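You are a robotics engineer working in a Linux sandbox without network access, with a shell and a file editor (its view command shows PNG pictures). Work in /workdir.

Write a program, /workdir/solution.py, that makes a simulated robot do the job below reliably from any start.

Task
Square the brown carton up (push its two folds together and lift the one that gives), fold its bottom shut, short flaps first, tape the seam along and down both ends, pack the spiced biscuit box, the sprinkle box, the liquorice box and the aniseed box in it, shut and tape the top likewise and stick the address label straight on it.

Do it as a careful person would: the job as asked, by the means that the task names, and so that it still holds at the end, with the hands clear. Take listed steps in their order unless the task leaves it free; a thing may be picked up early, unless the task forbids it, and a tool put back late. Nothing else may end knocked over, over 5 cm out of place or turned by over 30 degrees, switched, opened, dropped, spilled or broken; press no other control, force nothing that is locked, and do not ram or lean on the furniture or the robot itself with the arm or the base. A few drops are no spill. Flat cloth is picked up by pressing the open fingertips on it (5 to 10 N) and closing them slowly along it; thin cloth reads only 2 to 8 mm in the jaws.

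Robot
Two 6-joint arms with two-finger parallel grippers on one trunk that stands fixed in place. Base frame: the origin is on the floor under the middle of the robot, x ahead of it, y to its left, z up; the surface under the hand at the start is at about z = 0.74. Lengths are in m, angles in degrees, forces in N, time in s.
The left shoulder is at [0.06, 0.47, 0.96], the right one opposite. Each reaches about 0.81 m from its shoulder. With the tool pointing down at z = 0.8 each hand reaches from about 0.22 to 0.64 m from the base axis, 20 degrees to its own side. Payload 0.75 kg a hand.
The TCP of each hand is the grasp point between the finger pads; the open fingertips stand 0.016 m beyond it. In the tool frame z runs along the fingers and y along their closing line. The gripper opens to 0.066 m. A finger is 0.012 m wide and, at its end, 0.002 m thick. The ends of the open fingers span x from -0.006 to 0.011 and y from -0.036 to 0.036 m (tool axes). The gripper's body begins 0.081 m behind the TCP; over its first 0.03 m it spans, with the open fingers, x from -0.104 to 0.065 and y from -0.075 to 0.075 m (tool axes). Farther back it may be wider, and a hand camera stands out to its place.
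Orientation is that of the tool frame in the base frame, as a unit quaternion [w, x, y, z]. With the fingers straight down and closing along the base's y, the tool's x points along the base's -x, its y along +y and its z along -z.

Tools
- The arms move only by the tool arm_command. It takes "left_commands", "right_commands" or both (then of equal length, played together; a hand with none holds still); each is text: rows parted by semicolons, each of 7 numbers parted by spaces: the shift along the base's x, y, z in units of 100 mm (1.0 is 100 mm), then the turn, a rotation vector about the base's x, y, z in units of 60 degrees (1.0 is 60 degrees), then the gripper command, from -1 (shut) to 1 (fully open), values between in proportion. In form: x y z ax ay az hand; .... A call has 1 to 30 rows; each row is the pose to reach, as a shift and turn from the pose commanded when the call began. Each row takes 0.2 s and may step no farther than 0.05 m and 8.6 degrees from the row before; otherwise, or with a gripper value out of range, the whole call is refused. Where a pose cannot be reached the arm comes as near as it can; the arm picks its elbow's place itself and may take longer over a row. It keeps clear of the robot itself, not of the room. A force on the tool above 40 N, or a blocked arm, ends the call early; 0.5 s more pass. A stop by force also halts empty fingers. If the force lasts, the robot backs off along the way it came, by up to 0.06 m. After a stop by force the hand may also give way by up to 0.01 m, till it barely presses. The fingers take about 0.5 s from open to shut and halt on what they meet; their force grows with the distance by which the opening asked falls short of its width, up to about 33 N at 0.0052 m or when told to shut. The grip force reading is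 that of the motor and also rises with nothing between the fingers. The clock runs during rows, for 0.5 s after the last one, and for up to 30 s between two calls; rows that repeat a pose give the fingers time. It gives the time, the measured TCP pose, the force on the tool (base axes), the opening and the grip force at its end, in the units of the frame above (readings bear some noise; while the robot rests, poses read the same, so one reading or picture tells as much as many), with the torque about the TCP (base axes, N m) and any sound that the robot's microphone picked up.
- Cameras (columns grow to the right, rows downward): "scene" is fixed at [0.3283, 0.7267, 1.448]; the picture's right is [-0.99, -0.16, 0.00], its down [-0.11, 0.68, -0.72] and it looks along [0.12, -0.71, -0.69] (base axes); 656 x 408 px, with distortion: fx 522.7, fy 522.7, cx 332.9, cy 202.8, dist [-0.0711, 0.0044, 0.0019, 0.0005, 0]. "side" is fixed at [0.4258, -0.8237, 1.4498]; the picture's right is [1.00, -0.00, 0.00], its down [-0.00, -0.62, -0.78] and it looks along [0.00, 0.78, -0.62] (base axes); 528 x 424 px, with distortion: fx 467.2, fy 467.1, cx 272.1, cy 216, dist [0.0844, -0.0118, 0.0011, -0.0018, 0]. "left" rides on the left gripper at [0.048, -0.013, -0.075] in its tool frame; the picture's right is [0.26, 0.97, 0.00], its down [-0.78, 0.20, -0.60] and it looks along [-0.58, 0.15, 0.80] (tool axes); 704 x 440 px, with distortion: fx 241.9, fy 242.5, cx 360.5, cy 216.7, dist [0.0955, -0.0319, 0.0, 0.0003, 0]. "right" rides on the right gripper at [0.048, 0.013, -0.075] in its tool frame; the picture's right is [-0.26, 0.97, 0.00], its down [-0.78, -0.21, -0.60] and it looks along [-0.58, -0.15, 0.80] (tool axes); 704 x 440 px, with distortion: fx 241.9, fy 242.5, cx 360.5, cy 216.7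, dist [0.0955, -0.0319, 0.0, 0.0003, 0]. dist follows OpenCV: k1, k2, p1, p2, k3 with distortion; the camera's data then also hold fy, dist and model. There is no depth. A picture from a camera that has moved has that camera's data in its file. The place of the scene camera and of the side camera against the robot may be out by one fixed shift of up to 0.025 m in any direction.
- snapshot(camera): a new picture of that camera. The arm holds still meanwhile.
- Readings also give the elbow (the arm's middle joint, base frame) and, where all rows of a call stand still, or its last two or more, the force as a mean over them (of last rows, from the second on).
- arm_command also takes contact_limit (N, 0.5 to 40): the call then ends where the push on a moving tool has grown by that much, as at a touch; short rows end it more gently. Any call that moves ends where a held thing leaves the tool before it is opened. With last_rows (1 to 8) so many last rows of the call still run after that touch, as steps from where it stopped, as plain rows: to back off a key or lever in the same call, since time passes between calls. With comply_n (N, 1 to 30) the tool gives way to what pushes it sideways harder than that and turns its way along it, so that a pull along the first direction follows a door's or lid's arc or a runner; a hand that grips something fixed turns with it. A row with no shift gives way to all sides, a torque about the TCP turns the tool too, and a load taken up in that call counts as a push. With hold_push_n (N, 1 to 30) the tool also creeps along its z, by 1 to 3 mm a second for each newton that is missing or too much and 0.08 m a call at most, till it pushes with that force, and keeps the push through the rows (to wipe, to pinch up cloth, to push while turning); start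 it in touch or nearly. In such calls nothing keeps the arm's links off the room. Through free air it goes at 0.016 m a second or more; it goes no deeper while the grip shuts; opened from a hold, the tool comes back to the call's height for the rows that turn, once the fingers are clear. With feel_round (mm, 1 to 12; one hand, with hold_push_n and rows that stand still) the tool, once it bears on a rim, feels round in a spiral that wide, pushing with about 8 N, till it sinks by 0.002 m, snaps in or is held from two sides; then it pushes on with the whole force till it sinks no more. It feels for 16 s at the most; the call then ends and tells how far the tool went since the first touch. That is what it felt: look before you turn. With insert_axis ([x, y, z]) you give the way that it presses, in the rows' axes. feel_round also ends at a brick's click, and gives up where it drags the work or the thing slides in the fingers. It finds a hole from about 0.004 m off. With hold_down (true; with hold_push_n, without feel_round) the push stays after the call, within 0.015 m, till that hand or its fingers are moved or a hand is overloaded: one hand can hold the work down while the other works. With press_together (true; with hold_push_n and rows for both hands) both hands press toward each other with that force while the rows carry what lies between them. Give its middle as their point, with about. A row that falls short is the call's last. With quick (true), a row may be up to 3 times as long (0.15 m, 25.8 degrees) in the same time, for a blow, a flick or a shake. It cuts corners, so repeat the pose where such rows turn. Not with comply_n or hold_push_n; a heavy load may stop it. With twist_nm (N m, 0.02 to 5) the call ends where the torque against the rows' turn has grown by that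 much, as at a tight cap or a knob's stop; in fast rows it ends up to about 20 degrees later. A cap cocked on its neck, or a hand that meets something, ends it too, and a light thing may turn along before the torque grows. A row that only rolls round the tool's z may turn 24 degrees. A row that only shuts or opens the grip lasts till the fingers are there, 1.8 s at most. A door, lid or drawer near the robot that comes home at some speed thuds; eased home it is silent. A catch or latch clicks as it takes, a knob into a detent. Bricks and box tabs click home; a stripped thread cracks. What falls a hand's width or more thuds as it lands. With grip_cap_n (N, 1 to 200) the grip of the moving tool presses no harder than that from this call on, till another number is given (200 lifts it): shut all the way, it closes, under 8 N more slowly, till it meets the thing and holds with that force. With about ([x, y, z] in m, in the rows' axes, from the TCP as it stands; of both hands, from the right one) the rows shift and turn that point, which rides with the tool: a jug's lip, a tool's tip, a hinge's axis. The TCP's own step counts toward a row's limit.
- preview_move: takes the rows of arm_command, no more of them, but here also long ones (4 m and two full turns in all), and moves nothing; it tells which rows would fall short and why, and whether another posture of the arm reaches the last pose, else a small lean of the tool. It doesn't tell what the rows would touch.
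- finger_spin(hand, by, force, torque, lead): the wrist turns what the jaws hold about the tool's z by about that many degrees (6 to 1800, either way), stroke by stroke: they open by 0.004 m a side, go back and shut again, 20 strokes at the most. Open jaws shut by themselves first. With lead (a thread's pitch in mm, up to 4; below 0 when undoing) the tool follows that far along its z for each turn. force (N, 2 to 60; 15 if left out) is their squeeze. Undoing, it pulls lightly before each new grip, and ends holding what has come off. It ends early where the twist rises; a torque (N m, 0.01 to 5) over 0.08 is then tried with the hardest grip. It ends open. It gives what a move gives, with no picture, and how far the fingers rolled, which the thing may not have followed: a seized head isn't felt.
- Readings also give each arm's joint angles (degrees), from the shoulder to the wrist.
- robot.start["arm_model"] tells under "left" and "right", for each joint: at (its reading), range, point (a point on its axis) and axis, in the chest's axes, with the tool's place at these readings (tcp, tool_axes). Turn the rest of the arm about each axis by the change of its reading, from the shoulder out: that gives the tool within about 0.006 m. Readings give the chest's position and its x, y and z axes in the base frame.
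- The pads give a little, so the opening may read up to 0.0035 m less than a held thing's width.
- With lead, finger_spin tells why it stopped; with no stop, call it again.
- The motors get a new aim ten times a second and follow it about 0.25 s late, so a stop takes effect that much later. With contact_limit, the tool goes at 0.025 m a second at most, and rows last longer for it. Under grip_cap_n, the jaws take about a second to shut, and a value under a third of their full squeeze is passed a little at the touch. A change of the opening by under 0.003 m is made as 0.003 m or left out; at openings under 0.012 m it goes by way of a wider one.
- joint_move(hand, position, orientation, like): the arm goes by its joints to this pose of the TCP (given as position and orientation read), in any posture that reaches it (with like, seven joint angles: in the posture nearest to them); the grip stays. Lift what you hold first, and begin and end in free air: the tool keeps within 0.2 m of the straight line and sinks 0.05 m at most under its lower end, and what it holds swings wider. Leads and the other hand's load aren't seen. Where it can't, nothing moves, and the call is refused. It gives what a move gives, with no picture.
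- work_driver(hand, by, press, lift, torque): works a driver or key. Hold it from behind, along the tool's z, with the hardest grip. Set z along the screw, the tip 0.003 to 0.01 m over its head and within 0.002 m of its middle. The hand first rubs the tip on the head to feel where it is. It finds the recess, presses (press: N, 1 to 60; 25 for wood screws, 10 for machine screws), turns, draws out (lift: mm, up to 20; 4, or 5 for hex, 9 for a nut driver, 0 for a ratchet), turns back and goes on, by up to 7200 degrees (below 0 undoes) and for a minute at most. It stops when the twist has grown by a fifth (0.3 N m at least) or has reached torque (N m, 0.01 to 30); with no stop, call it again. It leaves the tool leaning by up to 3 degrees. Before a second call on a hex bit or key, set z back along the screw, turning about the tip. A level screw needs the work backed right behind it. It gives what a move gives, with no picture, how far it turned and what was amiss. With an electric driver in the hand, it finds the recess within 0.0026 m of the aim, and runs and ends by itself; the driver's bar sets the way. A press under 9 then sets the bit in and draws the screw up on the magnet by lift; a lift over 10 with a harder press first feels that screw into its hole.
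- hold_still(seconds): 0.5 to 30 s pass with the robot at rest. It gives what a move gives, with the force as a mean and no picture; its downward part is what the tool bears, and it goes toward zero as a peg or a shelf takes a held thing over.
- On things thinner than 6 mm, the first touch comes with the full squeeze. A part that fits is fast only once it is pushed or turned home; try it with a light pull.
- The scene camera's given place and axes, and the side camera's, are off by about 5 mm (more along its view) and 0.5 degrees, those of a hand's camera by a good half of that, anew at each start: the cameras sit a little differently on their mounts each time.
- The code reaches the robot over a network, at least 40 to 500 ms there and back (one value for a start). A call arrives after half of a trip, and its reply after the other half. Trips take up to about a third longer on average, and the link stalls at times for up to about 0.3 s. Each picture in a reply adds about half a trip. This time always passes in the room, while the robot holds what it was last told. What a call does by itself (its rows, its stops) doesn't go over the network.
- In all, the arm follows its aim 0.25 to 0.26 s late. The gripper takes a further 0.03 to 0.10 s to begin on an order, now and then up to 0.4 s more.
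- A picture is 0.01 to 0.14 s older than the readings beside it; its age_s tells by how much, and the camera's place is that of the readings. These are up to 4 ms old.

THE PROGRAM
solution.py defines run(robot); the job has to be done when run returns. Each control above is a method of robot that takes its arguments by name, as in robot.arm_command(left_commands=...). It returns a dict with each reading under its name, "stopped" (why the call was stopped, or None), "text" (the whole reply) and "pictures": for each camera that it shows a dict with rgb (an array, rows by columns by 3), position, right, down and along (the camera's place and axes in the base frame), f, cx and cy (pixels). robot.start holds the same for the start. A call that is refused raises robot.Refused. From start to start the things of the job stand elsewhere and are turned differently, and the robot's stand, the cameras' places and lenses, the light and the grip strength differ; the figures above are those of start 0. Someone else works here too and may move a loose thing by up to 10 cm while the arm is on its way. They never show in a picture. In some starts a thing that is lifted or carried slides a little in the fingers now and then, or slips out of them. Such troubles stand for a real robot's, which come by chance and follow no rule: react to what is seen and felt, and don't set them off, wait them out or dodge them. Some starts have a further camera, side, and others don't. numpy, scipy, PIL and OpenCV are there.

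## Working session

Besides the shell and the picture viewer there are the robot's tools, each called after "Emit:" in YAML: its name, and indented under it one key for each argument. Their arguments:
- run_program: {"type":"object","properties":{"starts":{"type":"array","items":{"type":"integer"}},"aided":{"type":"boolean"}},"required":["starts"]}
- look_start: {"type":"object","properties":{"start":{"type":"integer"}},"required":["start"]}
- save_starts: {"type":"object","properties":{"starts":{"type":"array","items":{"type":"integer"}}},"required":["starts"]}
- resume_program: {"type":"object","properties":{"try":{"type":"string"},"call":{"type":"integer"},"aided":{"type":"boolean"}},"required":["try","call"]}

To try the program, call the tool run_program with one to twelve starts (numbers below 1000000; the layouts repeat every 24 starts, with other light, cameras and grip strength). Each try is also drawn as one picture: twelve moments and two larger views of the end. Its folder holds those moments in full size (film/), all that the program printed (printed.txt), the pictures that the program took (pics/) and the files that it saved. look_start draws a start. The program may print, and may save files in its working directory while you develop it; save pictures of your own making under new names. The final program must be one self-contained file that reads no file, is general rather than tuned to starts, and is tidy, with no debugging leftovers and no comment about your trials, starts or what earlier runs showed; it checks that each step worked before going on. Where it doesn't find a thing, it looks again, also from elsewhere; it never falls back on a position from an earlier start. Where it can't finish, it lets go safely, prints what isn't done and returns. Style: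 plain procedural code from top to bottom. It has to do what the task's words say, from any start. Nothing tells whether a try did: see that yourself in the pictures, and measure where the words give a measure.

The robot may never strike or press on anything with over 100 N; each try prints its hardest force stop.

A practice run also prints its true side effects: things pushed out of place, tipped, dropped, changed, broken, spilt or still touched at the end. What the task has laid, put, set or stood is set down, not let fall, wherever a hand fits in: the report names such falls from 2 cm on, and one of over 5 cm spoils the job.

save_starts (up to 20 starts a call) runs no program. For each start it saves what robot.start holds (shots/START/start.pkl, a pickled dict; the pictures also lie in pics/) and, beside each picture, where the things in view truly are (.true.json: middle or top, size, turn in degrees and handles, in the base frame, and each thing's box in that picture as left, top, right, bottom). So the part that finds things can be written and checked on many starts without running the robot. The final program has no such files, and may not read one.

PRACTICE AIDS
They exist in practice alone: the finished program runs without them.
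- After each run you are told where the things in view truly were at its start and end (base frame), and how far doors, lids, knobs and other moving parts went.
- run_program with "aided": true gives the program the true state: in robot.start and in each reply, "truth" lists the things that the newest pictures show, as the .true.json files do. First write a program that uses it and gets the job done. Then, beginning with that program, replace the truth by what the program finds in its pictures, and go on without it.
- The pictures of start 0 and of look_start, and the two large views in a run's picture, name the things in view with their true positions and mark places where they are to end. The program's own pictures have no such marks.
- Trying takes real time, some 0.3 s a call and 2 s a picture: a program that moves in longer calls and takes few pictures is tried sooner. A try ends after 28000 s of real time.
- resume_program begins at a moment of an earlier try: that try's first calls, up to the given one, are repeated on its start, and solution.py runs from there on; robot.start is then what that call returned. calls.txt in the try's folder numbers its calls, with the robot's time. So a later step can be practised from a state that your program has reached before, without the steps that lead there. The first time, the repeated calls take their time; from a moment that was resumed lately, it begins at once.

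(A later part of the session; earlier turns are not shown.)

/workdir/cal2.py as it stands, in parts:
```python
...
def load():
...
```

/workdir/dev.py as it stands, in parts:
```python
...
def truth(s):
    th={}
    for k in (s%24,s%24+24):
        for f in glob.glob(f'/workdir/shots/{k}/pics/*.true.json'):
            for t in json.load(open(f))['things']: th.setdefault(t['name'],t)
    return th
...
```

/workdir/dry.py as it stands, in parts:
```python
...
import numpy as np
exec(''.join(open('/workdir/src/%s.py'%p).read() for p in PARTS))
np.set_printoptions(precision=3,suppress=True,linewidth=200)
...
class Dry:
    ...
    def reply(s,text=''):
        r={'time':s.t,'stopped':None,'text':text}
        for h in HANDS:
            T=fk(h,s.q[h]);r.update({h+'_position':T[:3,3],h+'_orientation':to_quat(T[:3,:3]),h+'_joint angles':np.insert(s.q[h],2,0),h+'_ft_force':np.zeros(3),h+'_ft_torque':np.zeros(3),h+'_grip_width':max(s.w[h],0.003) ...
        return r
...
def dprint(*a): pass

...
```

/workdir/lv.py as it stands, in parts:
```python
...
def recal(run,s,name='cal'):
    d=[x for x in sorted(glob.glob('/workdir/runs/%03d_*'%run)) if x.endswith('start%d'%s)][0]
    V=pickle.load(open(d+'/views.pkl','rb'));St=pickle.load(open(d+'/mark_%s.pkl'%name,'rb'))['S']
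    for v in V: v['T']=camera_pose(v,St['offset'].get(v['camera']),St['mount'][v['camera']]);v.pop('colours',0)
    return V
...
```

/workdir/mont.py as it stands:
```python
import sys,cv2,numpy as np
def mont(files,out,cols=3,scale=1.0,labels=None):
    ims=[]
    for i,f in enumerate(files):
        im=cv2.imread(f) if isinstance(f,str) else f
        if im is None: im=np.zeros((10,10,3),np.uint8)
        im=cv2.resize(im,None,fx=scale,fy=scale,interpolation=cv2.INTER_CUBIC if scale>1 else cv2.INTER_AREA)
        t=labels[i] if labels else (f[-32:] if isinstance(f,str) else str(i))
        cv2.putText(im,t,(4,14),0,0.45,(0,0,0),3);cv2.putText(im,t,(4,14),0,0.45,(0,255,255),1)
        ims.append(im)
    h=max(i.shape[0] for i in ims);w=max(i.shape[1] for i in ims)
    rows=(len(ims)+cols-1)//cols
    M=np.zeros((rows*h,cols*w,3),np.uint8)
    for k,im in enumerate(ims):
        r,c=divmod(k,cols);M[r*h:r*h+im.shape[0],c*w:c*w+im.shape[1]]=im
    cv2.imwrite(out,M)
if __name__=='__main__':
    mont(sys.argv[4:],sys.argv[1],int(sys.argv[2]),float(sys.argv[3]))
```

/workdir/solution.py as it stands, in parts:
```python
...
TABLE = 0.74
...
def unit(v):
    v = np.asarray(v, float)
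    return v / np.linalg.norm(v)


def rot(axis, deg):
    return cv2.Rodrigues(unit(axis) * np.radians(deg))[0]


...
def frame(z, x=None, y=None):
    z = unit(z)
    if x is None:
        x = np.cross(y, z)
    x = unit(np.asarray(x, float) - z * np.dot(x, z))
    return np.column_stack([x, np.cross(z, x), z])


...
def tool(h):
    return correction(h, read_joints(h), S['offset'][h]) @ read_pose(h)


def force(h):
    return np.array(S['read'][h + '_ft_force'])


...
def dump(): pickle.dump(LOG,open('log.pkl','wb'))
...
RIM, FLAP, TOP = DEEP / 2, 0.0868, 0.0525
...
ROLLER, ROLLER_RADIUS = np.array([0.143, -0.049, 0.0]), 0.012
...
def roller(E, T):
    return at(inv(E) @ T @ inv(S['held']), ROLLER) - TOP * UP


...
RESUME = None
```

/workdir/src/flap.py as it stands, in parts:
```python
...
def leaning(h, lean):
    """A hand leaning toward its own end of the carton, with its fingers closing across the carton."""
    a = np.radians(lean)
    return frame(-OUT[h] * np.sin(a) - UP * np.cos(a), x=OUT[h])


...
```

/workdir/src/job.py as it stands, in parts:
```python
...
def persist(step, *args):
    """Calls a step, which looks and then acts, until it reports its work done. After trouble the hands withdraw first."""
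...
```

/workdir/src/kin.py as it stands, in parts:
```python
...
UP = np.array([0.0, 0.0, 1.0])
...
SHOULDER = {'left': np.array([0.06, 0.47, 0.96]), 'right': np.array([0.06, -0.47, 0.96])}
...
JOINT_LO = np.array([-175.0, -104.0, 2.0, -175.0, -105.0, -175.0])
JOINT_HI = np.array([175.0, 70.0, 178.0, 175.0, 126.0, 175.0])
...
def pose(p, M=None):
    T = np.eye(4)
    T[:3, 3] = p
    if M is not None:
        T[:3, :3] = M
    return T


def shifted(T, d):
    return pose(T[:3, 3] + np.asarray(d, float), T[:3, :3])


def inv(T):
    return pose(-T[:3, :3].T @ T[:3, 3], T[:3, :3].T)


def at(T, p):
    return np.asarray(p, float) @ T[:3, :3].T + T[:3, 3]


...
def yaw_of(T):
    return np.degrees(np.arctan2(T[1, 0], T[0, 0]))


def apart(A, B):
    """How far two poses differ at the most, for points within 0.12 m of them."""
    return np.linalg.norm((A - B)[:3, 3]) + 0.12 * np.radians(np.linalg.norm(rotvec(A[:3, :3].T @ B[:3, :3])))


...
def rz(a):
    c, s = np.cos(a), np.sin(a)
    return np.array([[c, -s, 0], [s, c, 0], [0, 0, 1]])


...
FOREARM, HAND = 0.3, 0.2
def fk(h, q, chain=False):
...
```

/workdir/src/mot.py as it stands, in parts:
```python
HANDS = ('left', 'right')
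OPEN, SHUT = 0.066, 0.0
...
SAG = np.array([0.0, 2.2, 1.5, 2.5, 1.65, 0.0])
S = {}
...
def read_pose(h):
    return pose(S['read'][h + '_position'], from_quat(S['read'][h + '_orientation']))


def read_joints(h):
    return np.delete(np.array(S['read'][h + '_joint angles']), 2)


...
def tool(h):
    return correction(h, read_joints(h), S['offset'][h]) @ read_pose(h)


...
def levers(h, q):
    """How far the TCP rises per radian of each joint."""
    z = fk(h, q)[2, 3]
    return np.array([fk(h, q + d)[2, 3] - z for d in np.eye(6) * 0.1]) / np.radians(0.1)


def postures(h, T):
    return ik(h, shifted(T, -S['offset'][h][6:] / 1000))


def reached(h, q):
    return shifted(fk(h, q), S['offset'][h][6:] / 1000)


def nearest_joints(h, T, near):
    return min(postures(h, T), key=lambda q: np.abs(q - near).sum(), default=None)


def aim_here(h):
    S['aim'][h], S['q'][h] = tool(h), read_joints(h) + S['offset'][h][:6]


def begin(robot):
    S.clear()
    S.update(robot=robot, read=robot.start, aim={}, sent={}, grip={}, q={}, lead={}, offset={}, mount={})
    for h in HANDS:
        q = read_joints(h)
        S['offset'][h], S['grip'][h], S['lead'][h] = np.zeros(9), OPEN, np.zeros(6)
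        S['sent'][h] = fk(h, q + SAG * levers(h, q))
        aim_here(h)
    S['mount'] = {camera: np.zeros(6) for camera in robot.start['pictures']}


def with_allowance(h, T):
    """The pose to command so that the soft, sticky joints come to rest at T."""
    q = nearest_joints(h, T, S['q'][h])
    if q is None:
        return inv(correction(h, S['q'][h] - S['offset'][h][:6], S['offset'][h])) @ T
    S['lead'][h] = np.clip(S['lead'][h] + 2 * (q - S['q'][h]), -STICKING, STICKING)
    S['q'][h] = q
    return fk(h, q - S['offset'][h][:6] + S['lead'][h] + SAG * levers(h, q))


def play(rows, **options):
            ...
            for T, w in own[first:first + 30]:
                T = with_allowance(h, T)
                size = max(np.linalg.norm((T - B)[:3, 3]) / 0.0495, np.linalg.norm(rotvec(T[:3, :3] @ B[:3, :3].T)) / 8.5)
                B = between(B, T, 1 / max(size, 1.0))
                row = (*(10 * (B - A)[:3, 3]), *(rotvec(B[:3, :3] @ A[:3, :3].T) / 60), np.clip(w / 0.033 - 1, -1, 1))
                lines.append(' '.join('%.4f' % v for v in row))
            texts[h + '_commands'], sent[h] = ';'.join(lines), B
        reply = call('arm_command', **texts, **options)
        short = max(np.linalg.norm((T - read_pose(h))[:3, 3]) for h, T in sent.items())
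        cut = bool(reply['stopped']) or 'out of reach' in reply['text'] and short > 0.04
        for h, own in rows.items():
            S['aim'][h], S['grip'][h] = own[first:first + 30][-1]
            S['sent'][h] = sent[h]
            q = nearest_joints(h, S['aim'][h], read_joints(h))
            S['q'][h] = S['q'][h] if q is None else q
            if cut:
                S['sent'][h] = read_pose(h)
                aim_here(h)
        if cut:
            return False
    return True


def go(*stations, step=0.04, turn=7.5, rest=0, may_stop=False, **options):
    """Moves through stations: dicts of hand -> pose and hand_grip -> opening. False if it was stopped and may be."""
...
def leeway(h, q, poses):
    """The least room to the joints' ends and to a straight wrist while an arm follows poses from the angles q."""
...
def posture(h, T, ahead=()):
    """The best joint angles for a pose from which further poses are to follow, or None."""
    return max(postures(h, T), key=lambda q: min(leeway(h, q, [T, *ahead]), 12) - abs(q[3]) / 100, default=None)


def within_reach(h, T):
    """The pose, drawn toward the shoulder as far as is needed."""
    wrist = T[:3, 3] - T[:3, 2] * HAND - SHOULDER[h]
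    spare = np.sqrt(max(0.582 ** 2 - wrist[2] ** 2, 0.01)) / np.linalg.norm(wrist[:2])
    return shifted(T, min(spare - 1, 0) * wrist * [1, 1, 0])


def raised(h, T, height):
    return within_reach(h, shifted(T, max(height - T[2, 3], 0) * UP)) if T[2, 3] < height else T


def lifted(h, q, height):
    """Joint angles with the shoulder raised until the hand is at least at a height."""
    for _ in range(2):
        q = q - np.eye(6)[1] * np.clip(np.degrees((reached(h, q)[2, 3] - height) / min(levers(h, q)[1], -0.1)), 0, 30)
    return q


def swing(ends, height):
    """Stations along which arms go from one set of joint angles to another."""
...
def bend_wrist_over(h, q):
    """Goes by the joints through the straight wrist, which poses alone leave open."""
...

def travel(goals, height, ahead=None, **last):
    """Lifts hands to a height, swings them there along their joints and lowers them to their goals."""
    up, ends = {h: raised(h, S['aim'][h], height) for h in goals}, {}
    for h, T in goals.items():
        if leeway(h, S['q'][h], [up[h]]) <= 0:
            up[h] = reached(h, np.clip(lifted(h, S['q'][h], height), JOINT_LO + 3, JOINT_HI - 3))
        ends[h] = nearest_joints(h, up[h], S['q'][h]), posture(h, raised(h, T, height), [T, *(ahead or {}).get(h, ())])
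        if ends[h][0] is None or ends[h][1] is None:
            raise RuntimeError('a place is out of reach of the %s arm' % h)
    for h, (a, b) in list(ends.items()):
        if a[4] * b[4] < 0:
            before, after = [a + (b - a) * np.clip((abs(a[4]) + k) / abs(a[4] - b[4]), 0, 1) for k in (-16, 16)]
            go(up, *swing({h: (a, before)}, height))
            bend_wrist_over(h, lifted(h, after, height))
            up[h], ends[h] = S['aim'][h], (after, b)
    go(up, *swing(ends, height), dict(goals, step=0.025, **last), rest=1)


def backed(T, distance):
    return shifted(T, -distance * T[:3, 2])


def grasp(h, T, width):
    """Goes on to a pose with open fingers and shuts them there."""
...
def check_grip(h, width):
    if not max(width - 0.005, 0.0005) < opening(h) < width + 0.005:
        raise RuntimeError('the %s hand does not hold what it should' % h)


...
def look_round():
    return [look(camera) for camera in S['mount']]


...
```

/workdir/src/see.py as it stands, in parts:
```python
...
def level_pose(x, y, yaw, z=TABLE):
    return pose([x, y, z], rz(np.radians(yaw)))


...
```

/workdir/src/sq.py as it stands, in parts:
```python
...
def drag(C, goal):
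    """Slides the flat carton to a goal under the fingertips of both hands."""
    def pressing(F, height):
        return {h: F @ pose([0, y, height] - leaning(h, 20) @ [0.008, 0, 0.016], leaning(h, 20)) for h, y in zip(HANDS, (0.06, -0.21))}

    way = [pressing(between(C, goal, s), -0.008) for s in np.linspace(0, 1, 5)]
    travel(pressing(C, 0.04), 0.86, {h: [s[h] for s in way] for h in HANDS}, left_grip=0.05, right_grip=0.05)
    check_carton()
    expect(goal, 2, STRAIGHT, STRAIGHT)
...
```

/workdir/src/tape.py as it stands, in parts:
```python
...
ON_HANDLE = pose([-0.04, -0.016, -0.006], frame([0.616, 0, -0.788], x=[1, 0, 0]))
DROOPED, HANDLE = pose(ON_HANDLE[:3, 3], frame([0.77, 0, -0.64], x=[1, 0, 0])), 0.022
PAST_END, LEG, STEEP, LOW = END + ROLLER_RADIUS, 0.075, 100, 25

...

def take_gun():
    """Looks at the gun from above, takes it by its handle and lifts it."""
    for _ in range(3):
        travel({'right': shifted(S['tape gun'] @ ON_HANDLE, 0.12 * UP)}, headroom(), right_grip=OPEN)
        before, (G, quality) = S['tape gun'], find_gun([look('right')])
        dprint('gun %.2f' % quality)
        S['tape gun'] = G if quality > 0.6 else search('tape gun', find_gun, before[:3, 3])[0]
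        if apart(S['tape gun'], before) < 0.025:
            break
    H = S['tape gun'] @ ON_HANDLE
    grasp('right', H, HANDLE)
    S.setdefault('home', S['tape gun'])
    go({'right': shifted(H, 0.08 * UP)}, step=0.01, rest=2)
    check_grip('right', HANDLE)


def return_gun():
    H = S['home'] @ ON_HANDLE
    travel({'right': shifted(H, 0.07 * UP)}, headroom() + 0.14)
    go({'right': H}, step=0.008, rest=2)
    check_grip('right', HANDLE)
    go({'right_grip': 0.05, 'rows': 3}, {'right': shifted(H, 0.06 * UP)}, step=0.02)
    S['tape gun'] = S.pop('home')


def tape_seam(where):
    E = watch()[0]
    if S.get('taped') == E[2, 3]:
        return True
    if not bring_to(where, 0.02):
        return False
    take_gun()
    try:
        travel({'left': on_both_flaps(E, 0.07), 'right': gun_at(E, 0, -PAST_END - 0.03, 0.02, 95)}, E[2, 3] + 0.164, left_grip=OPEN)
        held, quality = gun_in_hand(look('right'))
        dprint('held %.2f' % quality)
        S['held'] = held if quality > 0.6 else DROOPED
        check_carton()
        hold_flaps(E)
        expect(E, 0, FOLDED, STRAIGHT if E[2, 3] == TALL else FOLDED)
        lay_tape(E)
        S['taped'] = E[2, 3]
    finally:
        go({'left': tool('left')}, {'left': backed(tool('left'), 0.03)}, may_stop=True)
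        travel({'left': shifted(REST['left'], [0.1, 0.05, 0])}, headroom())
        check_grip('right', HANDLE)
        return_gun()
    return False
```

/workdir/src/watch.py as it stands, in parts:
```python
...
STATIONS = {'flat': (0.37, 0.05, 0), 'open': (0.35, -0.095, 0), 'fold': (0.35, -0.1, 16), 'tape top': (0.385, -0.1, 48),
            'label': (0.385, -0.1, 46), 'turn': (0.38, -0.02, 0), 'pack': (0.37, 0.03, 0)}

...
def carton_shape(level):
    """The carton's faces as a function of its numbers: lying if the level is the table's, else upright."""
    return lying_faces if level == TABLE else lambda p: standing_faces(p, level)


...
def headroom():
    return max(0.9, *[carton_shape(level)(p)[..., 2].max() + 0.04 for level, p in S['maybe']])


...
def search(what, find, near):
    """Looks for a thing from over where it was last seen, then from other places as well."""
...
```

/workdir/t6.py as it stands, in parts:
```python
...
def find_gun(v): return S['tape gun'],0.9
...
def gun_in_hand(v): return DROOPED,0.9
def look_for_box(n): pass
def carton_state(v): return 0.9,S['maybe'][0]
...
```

```bash
cd /workdir; python3 - <<'E'
def sub(f,a,b,n=1):
    s=open('/workdir/src/'+f).read(); assert s.count(a)>=1,(f,a); open('/workdir/src/'+f,'w').write(s.replace(a,b) if n==0 else s.replace(a,b,n))
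sub('mot.py','''        short = max(np.linalg.norm((T - read_pose(h))[:3, 3]) for h, T in sent.items())
        cut = bool(reply['stopped']) or 'out of reach' in reply['text'] and short > 0.04
''','''        cut = bool(reply['stopped']) or 'out of reach' in reply['text'] and max(apart(T, read_pose(h)) for h, T in sent.items()) > 0.035
''')
sub('mot.py',"                S['sent'][h] = read_pose(h)\n                aim_here(h)\n        if cut","                S['sent'][h] = read_pose(h) if reply['stopped'] else holding_pose(h)\n                aim_here(h)\n        if cut")
sub('mot.py','''def begin(robot):''','''def holding_pose(h):
    """The commanded pose under which a free arm rests where it is."""
    return fk(h, read_joints(h) + SAG * levers(h, read_joints(h)))


def begin(robot):''')
sub('mot.py',"        q = read_joints(h)\n        S['offset']","        S['offset']")
sub('mot.py',"S['sent'][h] = fk(h, q + SAG * levers(h, q))","S['sent'][h] = holding_pose(h)")
sub('mot.py',"    q = nearest_joints(h, T, S['q'][h])\n    if q is None:\n        return inv","    q = nearest_joints(h, within_reach(h, T, 0.601), S['q'][h])\n    if q is None:\n        return inv")
sub('mot.py',"def within_reach(h, T):","def within_reach(h, T, reach=0.582):")
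sub('mot.py',"    wrist = T[:3, 3] - T[:3, 2] * HAND - SHOULDER[h]\n    spare = np.sqrt(max(0.582 ** 2","    wrist = T[:3, 3] - T[:3, 2] * HAND - SHOULDER[h] - S['offset'][h][6:] / 1000\n    spare = np.sqrt(max(reach ** 2")
s=open('/workdir/src/mot.py').read()
a=s.index('def travel(');b=s.index('def backed(')
s=s[:a]+'''def above(h, q, height):
    """The joint angles after a hand has risen to a height: straight up, or by the shoulder where the wrist would balk."""
    up = raised(h, reached(h, q), height)
    if leeway(h, q, [up]) > min(10, leeway(h, q, [reached(h, q)]) - 1):
        return nearest_joints(h, up, q)
    return np.clip(lifted(h, q, height), JOINT_LO + 2, JOINT_HI - 2)


def travel(goals, height, ahead=None, **last):
    """Lifts hands to a height, swings them there along their joints and lowers them to their goals."""
    up, ends = {}, {}
    for h, T in goals.items():
        q = posture(h, T, (ahead or {}).get(h, ()))
        if q is None:
            raise RuntimeError('a place is out of reach of the %s arm' % h)
        ends[h] = above(h, S['q'][h], height), above(h, q, height)
        up[h] = reached(h, ends[h][0])
    for h, (a, b) in list(ends.items()):
        if a[4] * b[4] < 0:
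            before, after = [a + (b - a) * np.clip((abs(a[4]) + k) / abs(a[4] - b[4]), 0, 1) for k in (-16, 16)]
            go(up, *swing({h: (a, before)}, height))
            bend_wrist_over(h, lifted(h, after, height))
            up[h], ends[h] = S['aim'][h], (after, b)
    go(up, *swing(ends, height), dict(goals, step=0.025, **last), rest=1)


'''+s[b:]
open('/workdir/src/mot.py','w').write(s)
sub('sq.py','''        return {h: F @ pose([0, y, height] - leaning(h, 20) @ [0.008, 0, 0.016], leaning(h, 20)) for h, y in zip(HANDS, (0.06, -0.21))}
''','''        return {h: F @ pose([-0.02, y, height] - leaning(h, lean) @ [0.008, 0, 0.016], leaning(h, lean))
                for h, y, lean in zip(HANDS, (0.06, -0.19), (33, 15))}
''')
s=open('/workdir/src/tape.py').read()
a=s.index('def take_gun(');b=s.index('def tape_seam(')
s=s[:a]+'''def take_gun():
    """Finds the gun, looks at it again from close by, takes it by its handle and lifts it."""
    S['tape gun'] = search('tape gun', find_gun, S['tape gun'][:3, 3])[0]
    H = S['tape gun'] @ ON_HANDLE
    travel({'right': shifted(H, 0.055 * UP)}, headroom(), {'right': [H]}, right_grip=OPEN)
    G, quality = find_gun(look_round())
    dprint('gun %.2f %.0f' % (quality, 1000 * apart(G, S['tape gun'])))
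    if apart(G, S['tape gun']) > 0.03:
        raise RuntimeError('the tape gun is not where it was')
    grasp('right', G @ ON_HANDLE, HANDLE)
    S.setdefault('home', G)
    go({'right': shifted(G @ ON_HANDLE, 0.06 * UP)}, step=0.01, rest=2)
    check_grip('right', HANDLE)


def return_gun():
    H = S['home'] @ ON_HANDLE
    travel({'right': shifted(H, 0.06 * UP)}, headroom() + 0.14, {'right': [H]})
    go({'right': H}, step=0.007, rest=2)
    check_grip('right', HANDLE)
    go({'right_grip': 0.05, 'rows': 3}, {'right': shifted(H, 0.05 * UP)}, step=0.012)
    S['tape gun'] = S.pop('home')


'''+s[b:]
open('/workdir/src/tape.py','w').write(s)
E
sed -i 's/^def look_for_box/def search(w,f,near):\n    h,T=overlook(np.array([*near[:2],TABLE]));travel({h:T},headroom());return [S[w]]\ndef look_for_box/' t6.py
timeout 570 python3 t6.py q 0 7 8 9 16 18 20 23
```

```text
== 0 [0. 0.] [ 0.385 -0.1   48.   ]
tape the top calls 44 rows 429 hand-hand 41 | l lim 19 q5 26 reach 41 table 88 deck 85 | r lim 4 q5 4 reach 25 table 11 deck -29 |
  calls 306 t 914 flips 8 [] 15s
== 7 [0.046 0.   ] [ 0.431 -0.1   48.   ]
he liquorice box calls 18 rows 112 hand-hand 198 | l lim 7 q5 6 reach 39 table 27 deck 46 | r lim 47 q5 79 reach 135 table 308 deck 191 |
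DRY: left unreachable/jump call 44 row 3 [ 0.481 -0.049  0.766] [ 44.  69.  32.  30.  59. -63.] None
re the carton up calls 18 rows 276 hand-hand 108 | l lim -0 q5 30 reach 9 table 4 deck 128 | r lim 13 q5 33 reach 18 table 59 deck 161 |
tape the bottom calls 48 rows 437 hand-hand 41 | l lim 18 q5 37 reach 21 table 172 deck 135 | r lim 7 q5 5 reach 20 table 21 deck 63 |
 the carton over calls 25 rows 353 hand-hand 142 | l lim 8 q5 16 reach 3 table 42 deck 141 | r lim 21 q5 16 reach 59 table 42 deck 80 |
tape the top calls 47 rows 434 hand-hand 41 | l lim 8 q5 27 reach 20 table 93 deck 122 | r lim 7 q5 5 reach 25 table 10 deck -18 |
  calls 331 t 993 flips 20 ['nudge'] 17s
== 8 [0. 0.] [ 0.389 -0.07  52.5  ]
DRY: right unreachable/jump call 115 row 8 [ 0.293 -0.496  0.994] [ -10.  -69.  172.  -63.   -5. -122.] None
DRY: right unreachable/jump call 116 row 0 [ 0.321 -0.499  0.819] [  -9.   -4.  164.  -11.  -19. -174.] [ -9.  -2. 165. 170.  22.   5.]
tape the bottom calls 46 rows 433 hand-hand 41 | l lim 28 q5 37 reach 40 table 172 deck 103 | r lim 0 q5 5 reach 16 table 22 deck -17 |
DRY: right unreachable/jump call 273 row 0 [ 0.321 -0.499  0.819] [  -9.   -4.  164.  -11.  -19. -174.] [ -9.  -2. 165. 170.  22.   5.]
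tape the top calls 46 rows 436 hand-hand 41 | l lim 19 q5 24 reach 41 table 88 deck 86 | r lim 0 q5 5 reach 23 table 11 deck -29 |
  calls 314 t 929 flips 12 [] 15s
== 9 [0.    0.001] [ 0.393 -0.029 58.59 ]
tape the top calls 46 rows 439 hand-hand 41 | l lim 19 q5 19 reach 42 table 88 deck 87 | r lim 12 q5 6 reach 21 table 10 deck -29 |
  calls 294 t 899 flips 18 [] 15s
== 16 [0.    0.058] [ 0.396 -0.012 61.199]
re the carton up calls 18 rows 258 hand-hand 109 | l lim 21 q5 26 reach 131 table 5 deck 98 | r lim 5 q5 28 reach 3 table 59 deck 114 |
ick the label on calls 38 rows 307 hand-hand 65 | l lim 34 q5 17 reach 100 table 91 deck 74 | r lim 3 q5 16 reach 3 table 61 deck 95 |
  calls 301 t 890 flips 10 [] 14s
== 18 [0.018 0.   ] [ 0.408 -0.06  54.   ]
  calls 314 t 939 flips 18 [] 15s
== 20 [0. 0.] [ 0.385 -0.1   48.   ]
tape the top calls 46 rows 456 hand-hand 41 | l lim 19 q5 26 reach 41 table 88 deck 85 | r lim 14 q5 4 reach 25 table 11 deck -29 |
  calls 320 t 957 flips 10 [] 16s
== 23 [0. 0.] [ 0.385 -0.1   48.   ]
he liquorice box calls 18 rows 128 hand-hand 165 | l lim 6 q5 3 reach 22 table 28 deck 61 | r lim 47 q5 79 reach 135 table 308 deck 191 |
DRY: right unreachable/jump call 113 row 5 [ 0.322 -0.503  0.765] [  -5.   15.  164. -175.   38.    0.] None
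DRY: right unreachable/jump call 114 row 0 [ 0.321 -0.5    0.754] [  -5.   15.  164. -175.   38.    0.] None
DRY: right unreachable/jump call 115 row 0 [ 0.319 -0.499  0.742] [  -5.   15.  164. -175.   38.    0.] None
DRY: right unreachable/jump call 116 row 0 [ 0.319 -0.499  0.742] [  -5.   15.  164. -175.   38.    0.] None
DRY: right unreachable/jump call 117 row 0 [ 0.316 -0.499  0.754] [  -5.   15.  164. -175.   38.    0.] None
DRY: right unreachable/jump call 144 row 8 [ 0.292 -0.5    0.994] [ -3. -69. 172.  63.  -5. 120.] None
DRY: right unreachable/jump call 145 row 0 [ 0.321 -0.503  0.819] [ -5.  -4. 164.  11. -19. 175.] [  -5.   -2.  165. -171.   22.   -5.]
DRY: right unreachable/jump call 146 row 0 [ 0.322 -0.503  0.765] [  -5.   18.  164. -175.   41.    1.] None
tape the bottom calls 46 rows 425 hand-hand 42 | l lim 28 q5 37 reach 40 table 172 deck 103 | r lim 0 q5 5 reach 20 table 22 deck -20 |
DRY: right unreachable/jump call 270 row 5 [ 0.322 -0.503  0.765] [  -5.   15.  164. -175.   38.    0.] None
DRY: right unreachable/jump call 271 row 0 [ 0.321 -0.5    0.754] [  -5.   15.  164. -175.   38.    0.] None
DRY: right unreachable/jump call 272 row 0 [ 0.319 -0.499  0.742] [  -5.   15.  164. -175.   38.    0.] None
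DRY: right unreachable/jump call 273 row 0 [ 0.319 -0.499  0.742] [  -5.   15.  164. -175.   38.    0.] None
DRY: right unreachable/jump call 274 row 0 [ 0.315 -0.5    0.754] [  -5.   15.  164. -175.   38.    0.] None
DRY: right unreachable/jump call 302 row 0 [ 0.321 -0.503  0.819] [ -5.  -4. 164.  11. -19. 175.] [  -5.   -2.  165. -171.   22.   -5.]
DRY: right unreachable/jump call 303 row 0 [ 0.322 -0.503  0.765] [  -5.   18.  164. -175.   41.    1.] None
tape the top calls 45 rows 421 hand-hand 42 | l lim 19 q5 26 reach 42 table 88 deck 85 | r lim 0 q5 4 reach 31 table -12 deck -51 |
  calls 336 t 986 flips 12 ['nudge'] 16s
```

```bash
cd /workdir; python3 - <<'E'
import pickle
d=pickle.load(open('shots/0/start.pkl','rb'));print([j['range'] for j in d['arm_model']['right']['joints']] if 'joints' in d['arm_model']['right'] else d['arm_model']['right'])
def sub(f,a,b,n=1):
    s=open('/workdir/src/'+f).read(); assert s.count(a)>=1,(f,a); open('/workdir/src/'+f,'w').write(s.replace(a,b) if n==0 else s.replace(a,b,n))
sub('watch.py',"'label': (0.385, -0.1, 46)","'label': (0.38, -0.06, 20)")
sub('sq.py','''    def pressing(F, height):
        return {h: F @ pose([-0.02, y, height] - leaning(h, lean) @ [0.008, 0, 0.016], leaning(h, lean))
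                for h, y, lean in zip(HANDS, (0.06, -0.19), (33, 15))}
''','''    def pressing(F, height):
        return {h: F @ pose([-0.02, y, height] - leaning(h, lean[h]) @ [0.008, 0, 0.016], leaning(h, lean[h]))
                for h, y in zip(HANDS, (0.06, -0.19))}

    lean = {'left': np.interp(C[1, 3], [-0.1, 0], [45, 25]), 'right': np.interp(C[1, 3], [0.05, 0.14], [15, 25])}
''')
s=open('/workdir/src/tape.py').read()
a=s.index('def take_gun(');b=s.index('def tape_seam(')
s=s[:a]+'''def on_handle(G):
    """The right hand on the handle of the lying gun, turned a little if that keeps the wrist off its ends."""
    def ease(H):
        return max([leeway('right', q, [shifted(H, 0.045 * UP)]) for q in postures('right', H)], default=-9)

    holds = [pose(at(G, ON_HANDLE[:3, 3]), rz(np.radians(turn)) @ (G @ ON_HANDLE)[:3, :3]) for turn in (0, 4, -4, 8, -8, 12, -12)]
    return max(holds, key=lambda H: min(ease(H), 7))


def take_gun():
    """Finds the gun, looks at it again from close by, takes it by its handle and lifts it."""
    S['tape gun'] = search('tape gun', find_gun, S['tape gun'][:3, 3])[0]
    H = on_handle(S['tape gun'])
    travel({'right': shifted(H, 0.045 * UP)}, 0.87, {'right': [H]}, right_grip=OPEN)
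    G, quality = find_gun(look_round())
    dprint('gun %.2f %.0f' % (quality, 1000 * apart(G, S['tape gun'])))
    if apart(G, S['tape gun']) > 0.03:
        raise RuntimeError('the tape gun is not where it was')
    H = G @ inv(S['tape gun']) @ H
    grasp('right', H, HANDLE)
    S.setdefault('home', H)
    go({'right': shifted(H, 0.045 * UP)}, step=0.01, rest=2)
    travel({'right': GUN_ALOFT}, 0.87)
    check_grip('right', HANDLE)


def return_gun():
    H = S['home']
    travel({'right': GUN_ALOFT}, max(headroom() + 0.14, 1.1))
    travel({'right': shifted(H, 0.045 * UP)}, 0.87, {'right': [H]})
    go({'right': H}, step=0.007, rest=2)
    check_grip('right', HANDLE)
    go({'right_grip': 0.05, 'rows': 3}, {'right': shifted(H, 0.045 * UP)}, step=0.012)
    S['tape gun'] = S.pop('home') @ inv(ON_HANDLE)
    travel({'right': GUN_ALOFT}, 0.87)


'''+s[b:]
s=s.replace("E[2, 3] + 0.164, left_grip","1.04, left_grip").replace("PAST_END, LEG,","GUN_ALOFT = level_pose(0.48, -0.42, 0, 1.04) @ ON_HANDLE\nPAST_END, LEG,")
open('/workdir/src/tape.py','w').write(s)
E
timeout 570 python3 t6.py q 0 7 8 9 16 23
```

```text
{'at': [41.63, 12.58, 0.0, 89.67, 0.12, 79.09, 41.41], 'range': [[-175.0, 175.0], [-104.0, 70.0], [0.0, 0.0], [2.0, 178.0], [-175.0, 175.0], [-105.0, 126.0], [-175.0, 175.0]], 'point': [[0.06, -0.47, -0.048], [0.06, -0.47, 0.0], [0.06, -0.47, 0.0], [0.1523, -0.388, 0.2798], [0.2984, -0.2582, 0.2374], [0.3714, -0.1932, 0.2162], [0.3694, -0.1947, 0.1115]], 'axis': [[0.0, 0.0, 1.0], [-0.6643, 0.7475, 0.0], [0.0, 0.0, 0.0], [-0.6643, 0.7475, 0.0], [0.7304, 0.6492, -0.2122], [-0.664, 0.7478, 0.0021], [-0.0189, -0.0139, -0.9997]], 'slides': [False, False, False, False, False, False, False], 'tcp': [0.3677, -0.196, 0.0165], 'tool_axes': [[-0.9998, -0.0024, 0.0181], [-0.0027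, 0.9999, -0.0139], [-0.0181, -0.0139, -0.9997]]}
== 0 [0. 0.] [ 0.385 -0.1   48.   ]
tape the top calls 45 rows 412 hand-hand 41 | l lim 19 q5 26 reach 41 table 88 deck 85 | r lim 6 q5 4 reach 22 table 11 deck -29 |
  calls 313 t 919 flips 8 [] 15s
== 7 [0.046 0.   ] [ 0.431 -0.1   48.   ]
he liquorice box calls 18 rows 112 hand-hand 198 | l lim 7 q5 6 reach 39 table 27 deck 46 | r lim 47 q5 79 reach 135 table 308 deck 191 |
re the carton up calls 18 rows 277 hand-hand 138 | l lim 1 q5 31 reach 12 table 4 deck 134 | r lim 13 q5 33 reach 18 table 59 deck 161 |
 the carton over calls 25 rows 353 hand-hand 143 | l lim 8 q5 16 reach 3 table 42 deck 141 | r lim 21 q5 16 reach 59 table 42 deck 80 |
  calls 341 t 1026 flips 20 ['nudge'] 18s
== 8 [0. 0.] [ 0.389 -0.07  52.5  ]
tape the top calls 49 rows 549 hand-hand 41 | l lim 19 q5 24 reach 41 table 88 deck 86 | r lim 6 q5 5 reach 21 table 11 deck -29 |
  calls 320 t 973 flips 10 [] 15s
== 9 [0.    0.001] [ 0.393 -0.029 58.59 ]
tape the top calls 49 rows 480 hand-hand 41 | l lim 19 q5 19 reach 42 table 88 deck 87 | r lim 6 q5 6 reach 21 table 10 deck -29 |
  calls 299 t 917 flips 18 [] 16s
== 16 [0.    0.058] [ 0.396 -0.012 61.199]
re the carton up calls 18 rows 258 hand-hand 108 | l lim 21 q5 22 reach 131 table 5 deck 99 | r lim 5 q5 27 reach 3 table 46 deck 115 |
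ick the label on calls 38 rows 307 hand-hand 64 | l lim 32 q5 17 reach 110 table 91 deck 75 | r lim 3 q5 12 reach 3 table 61 deck 78 |
  calls 301 t 894 flips 10 [] 14s
== 23 [0. 0.] [ 0.385 -0.1   48.   ]
he liquorice box calls 18 rows 128 hand-hand 165 | l lim 6 q5 3 reach 22 table 28 deck 61 | r lim 47 q5 79 reach 135 table 308 deck 191 |
tape the top calls 45 rows 431 hand-hand 41 | l lim 19 q5 26 reach 42 table 88 deck 85 | r lim 6 q5 4 reach 21 table 11 deck -29 |
  calls 342 t 995 flips 10 ['nudge'] 16s
```

```bash
cd /workdir; ls runs/101_start0/pics | head -12 | tr '\n' ' '; head -12 runs/101_start0/calls.txt; cat runs/101_start0/pics/*_scene.json | tail -c 600; python3 - <<'E'
from dev import truth
t=truth(4)
for k in ('brown carton','brown carton inside','brown carton left wall','brown carton front top flap'): print(t[k])
E
df -h /workdir | tail -1; du -sh runs
```

```text
000_left.json 000_left.png 000_right.json 000_right.png 000_scene.json 000_scene.png 000_side.json 000_side.png 002_scene.json 002_scene.png 003_right.json 003_right.png 1 3.5 s arm_command
2 3.6 s snapshot
3 3.8 s snapshot
4 4.0 s snapshot
5 4.2 s snapshot
6 11.8 s arm_command
7 13.8 s arm_command
8 13.9 s snapshot
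9 14.1 s snapshot
10 16.6 s arm_command
11 16.7 s snapshot
12 16.9 s snapshot
{"position": [0.3283, 0.7267, 1.448], "right": [-0.9867, -0.1628, 0.0], "down": [-0.1123, 0.6809, -0.7237], "along": [0.1178, -0.7141, -0.6901], "f": 522.7, "cx": 332.9, "cy": 202.8, "fy": 522.7, "dist": [-0.0711, 0.0044, 0.0019, 0.0005, 0], "model": "radial", "age_s": 0.044}{"position": [0.3283, 0.7267, 1.448], "right": [-0.9867, -0.1628, 0.0], "down": [-0.1123, 0.6809, -0.7237], "along": [0.1178, -0.7141, -0.6901], "f": 522.7, "cx": 332.9, "cy": 202.8, "fy": 522.7, "dist": [-0.0711, 0.0044, 0.0019, 0.0005, 0], "model": "radial", "age_s": 0.034}{'name': 'brown carton', 'centre': [0.35, 0.015, 0.742], 'size': [0.24, 0.101, 0.004], 'yaw': -66.0, 'tilt': 0, 'foot_top_z': [0.74, 0.743], 'box': [257, 261, 297, 278]}
{'name': 'brown carton inside', 'top': [0.309, -0.003, 0.828], 'size': [0.228, 0.158], 'yaw': -66.0}
{'name': 'brown carton left wall', 'centre': [0.336, 0.047, 0.749], 'moves': 'turns', 'axis': [-0.92, -0.4, 0.0], 'pivot': [0.37, -0.031, 0.75], 'now': 2.0, 'shut_open': [90.0, 0.0], 'box': [258, 207, 323, 276]}
{'name': 'brown carton front top flap', 'centre': [0.436, 0.052, 0.742], 'handles': [[0.468, 0.066, 0.742]], 'moves': 'turns', 'axis': [0.4, -0.92, 0.0], 'pivot': [0.397, 0.035, 0.742], 'now': 0.0, 'shut_open': [90.0, 0.0], 'box': [225, 195, 286, 261]}
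/dev/vda        252G  2.9G   79G   4% /
1.3G	runs
```

```bash
cd /workdir; cat > src/dbg.py <<'E'


# ---- development only ----
import pickle, os, sys, traceback, time as _time
np.set_printoptions(precision=3, suppress=True, linewidth=200)
TR = {}
NCALL = [0]
_LOG = open('log.txt', 'w')
_print = print
def print(*a):
    _print(NCALL[0], *a, file=_LOG, flush=True)
_call = call
def call(name, **args):
    r = _call(name, **args)
    NCALL[0] += 1
    if r.get('heard') and any(k not in ('rip', 'snap') for k in str(r['heard']).replace(',', ' ').split()): print('  heard', r['heard'])
    if name in ('arm_command', 'joint_move'):
        if r['stopped']: print('  STOP', r['stopped'][:110])
        for l in r['text'].split('\n'):
            if not any(l.startswith(k) for k in ('stop', 'heard', 'time', 'left_', 'right_', 'chest', 'left joints', 'right joints')): print('  TEXT', l[:200])
    for t in r.get('truth', []) or []:
        o = TR.get(t['name'])
        if o and 'centre' in t and ('box' in t['name'] or t['name'] in ('brown carton', 'blue tape gun', 'label feeder')):
            d = np.linalg.norm(np.subtract(o['centre'], t['centre']))
            if d > 0.008 and t['name'].split()[-2] not in S.get('what', '') and not ('tape' in t['name'] and 'tape' in S.get('what', '')) and (t['name'] != 'brown carton' or 'room' in S.get('what', '') or 'find' in S.get('what', '')):
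                print('  MOVED since', o['t'], t['name'][:14], o['centre'], t['centre'], o['yaw'], t['yaw'])
        TR[t['name']] = dict(t, t=NCALL[0])
    return r
def mark(name):
    pickle.dump({'S': {k: v for k, v in S.items() if k not in ('robot', 'read', 'views', 'watched')}, 'n': NCALL[0], 'TR': TR}, open('mark_%s.pkl' % name, 'wb'))
def ang(n):
    t = TR.get('brown carton ' + n)
    return '?' if t is None else '%.0f' % t['now'] + ('' if t['t'] == NCALL[0] else '~')
def mm(v): return ' '.join('%.0f' % x for x in np.array(v) * 1000)
def fl():
    if 'brown carton' not in TR: return ''
    c = TR['brown carton']
    return 'C[%s] y%.0f t%.0f w%s ' % (mm(c['centre']), c['yaw'], c['tilt'], ang('left wall')) + ' '.join(k + ang(s + ' ' + S.get('end', 'bottom') + ' flap') for k, s in zip('LRFB', ('left', 'right', 'front', 'back')))
def ff(): return 'F%s%s' % (force('left').round().astype(int), force('right').round().astype(int))
def dprint(n): print(' ', n, '|', fl(), ff())
def show(n, quiet=0): print('   .', n, 'w', ang('left wall'), ff())
def gauged(p): return at(S.get('gauge', np.eye(4)), p)
def st(aim):
    s = ''
    g = TR.get('blue tape gun')
    if g and g['t'] == NCALL[0]:
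        c = gauged(g['centre']); T = tool('right') @ inv(ON_HANDLE)
        d = unit(c - gauged(g['handles'][0])); Z = unit(T[:3, 2] - d * (d @ T[:3, 2]))
        G = pose(c, frame(Z, x=rot(Z, -np.degrees(np.arctan2(0.0175, 0.0935))) @ d))
        s = mm(at(inv(S['E']), at(G, ROLLER)) - [0, 0, TOP])
    print('   .', mm(aim), '|', mm(roller(S['E'], tool('right'))), '|', s, '|', mm(TR['brown carton']['centre'][:2]) if TR else '', 'F%.0f' % force('right')[2], 'M%.2f' % (np.array(S['read']['right_ft_torque']) @ S['E'][:3, 0]), S['read'].get('heard') or '')
KEEP = []
_look = look
def look(c):
    v = _look(c)
    KEEP.append(dict({k: x for k, x in v.items() if k != 'rgb'}, TR=dict(TR), n=NCALL[0], tag=S.get('what'), maybe=list(S.get('maybe', [])), gauge=S.get('gauge')))
    return v
def keep(): pickle.dump(KEEP, open('views.pkl', 'wb'))
E
cat > src/devrun.py <<'E'


_carton_state = carton_state
def carton_state(views):
    q, state = _carton_state(views)
    s = ''
    if state:
        level, p = state
        s = '%s [%s] y%.0f a%.0f %s' % ({TABLE: 'lying', TALL: 'tall', SQUAT: 'squat'}[level], mm(p[:2]), p[2], p[3], p[4:8].round().astype(int))
        if 'brown carton' in TR:
            c = TR['brown carton']; walls = carton_shape(level)(p)[[0, 3]].mean(1)
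            e = min((w - gauged(c['centre']) for w in walls), key=np.linalg.norm)
            s += ' ERR %s y%.1f' % (mm(e[:2]), (p[2] - c['yaw'] - yaw_of(S.get('gauge', np.eye(4)))) % 180 - 90)
        S['E'] = level_pose(*p[:3], level)
    dprint('watch q%.2f %s' % (q, s))
    return q, state
_calibrate = calibrate
def calibrate(views, place, *a):
    r = _calibrate(views, place, *a)
    if 'brown carton' in TR:
        c = TR['brown carton']; T = level_pose(*c['centre'][:2], c['yaw'] + 90)
        S['gauge'] = r[0] @ inv(T); print('  gauge', mm((r[0] - T)[:2, 3]), '%.1f' % yaw_of(S['gauge']))
    return r
def run(robot):
    begin(robot)
    for t in robot.start.get('truth', []) or []: TR[t['name']] = dict(t, t=0)
    if RESUME is not None:
        old = pickle.loads(RESUME)
        S.update(old['S']); NCALL[0] = old['n']
        for k, v in old['TR'].items(): TR.setdefault(k, v)
    try:
        for k, (what, *step) in enumerate(JOB):
            if k < S.get('step', 0): continue
            S.update(step=k, what=what, end='top' if k > 10 else 'bottom'); mark(str(k))
            if k >= STOP_AT: break
            print('== %d %s t=%.0f' % (k, what, S['read']['time']))
            if not persist(*step):
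                print('NOT DONE', what); _print('NOT DONE', what)
                break
        else:
            _print('all done'); print('ALL DONE')
        persist(withdraw)
    except Exception:
        print(traceback.format_exc()); _print('crash')
    keep()
E
cat > build.py <<'E'
import sys,glob,os,pickle,re
# usage: build.py [stop=N] [@run:start:mark] | final
P='kin cam mot see dbg sq stand flap turn tape pack label find watch start job devrun'.split()
A=sys.argv[1:]
if 'final' in A: P=[p for p in P if p not in ('dbg','devrun')]
s=''.join(open('/workdir/src/%s.py'%p).read() for p in P)
if 'final' in A:
    s=re.sub(r'^ +(dprint|st|show|mark)\(.*\n','',s,flags=re.M)
else:
    b=None
    for a in A:
        if a[0]=='@':
            r,st,m=a[1:].split(':')
            d=glob.glob('/workdir/runs/%03d_start%s'%(int(r),st))[0]
            b=open(d+'/mark_%s.pkl'%m,'rb').read();print('resume',os.path.basename(d),pickle.loads(b)['n'])
    s+='\nSTOP_AT = %d\nRESUME = %r\n'%(([int(a[5:]) for a in A if a.startswith('stop=')]+[99])[0],b)
open('/workdir/solution.py','w').write(s)
compile(s,'solution.py','exec')
E
python3 build.py; python3 -m pyflakes solution.py 2>&1 | head; python3 -c "
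exec(open('/workdir/solution.py').read().replace('\'log.txt\'','\'/tmp/log.txt\''))"
```

```text
python3.13: No module named pyflakes
```

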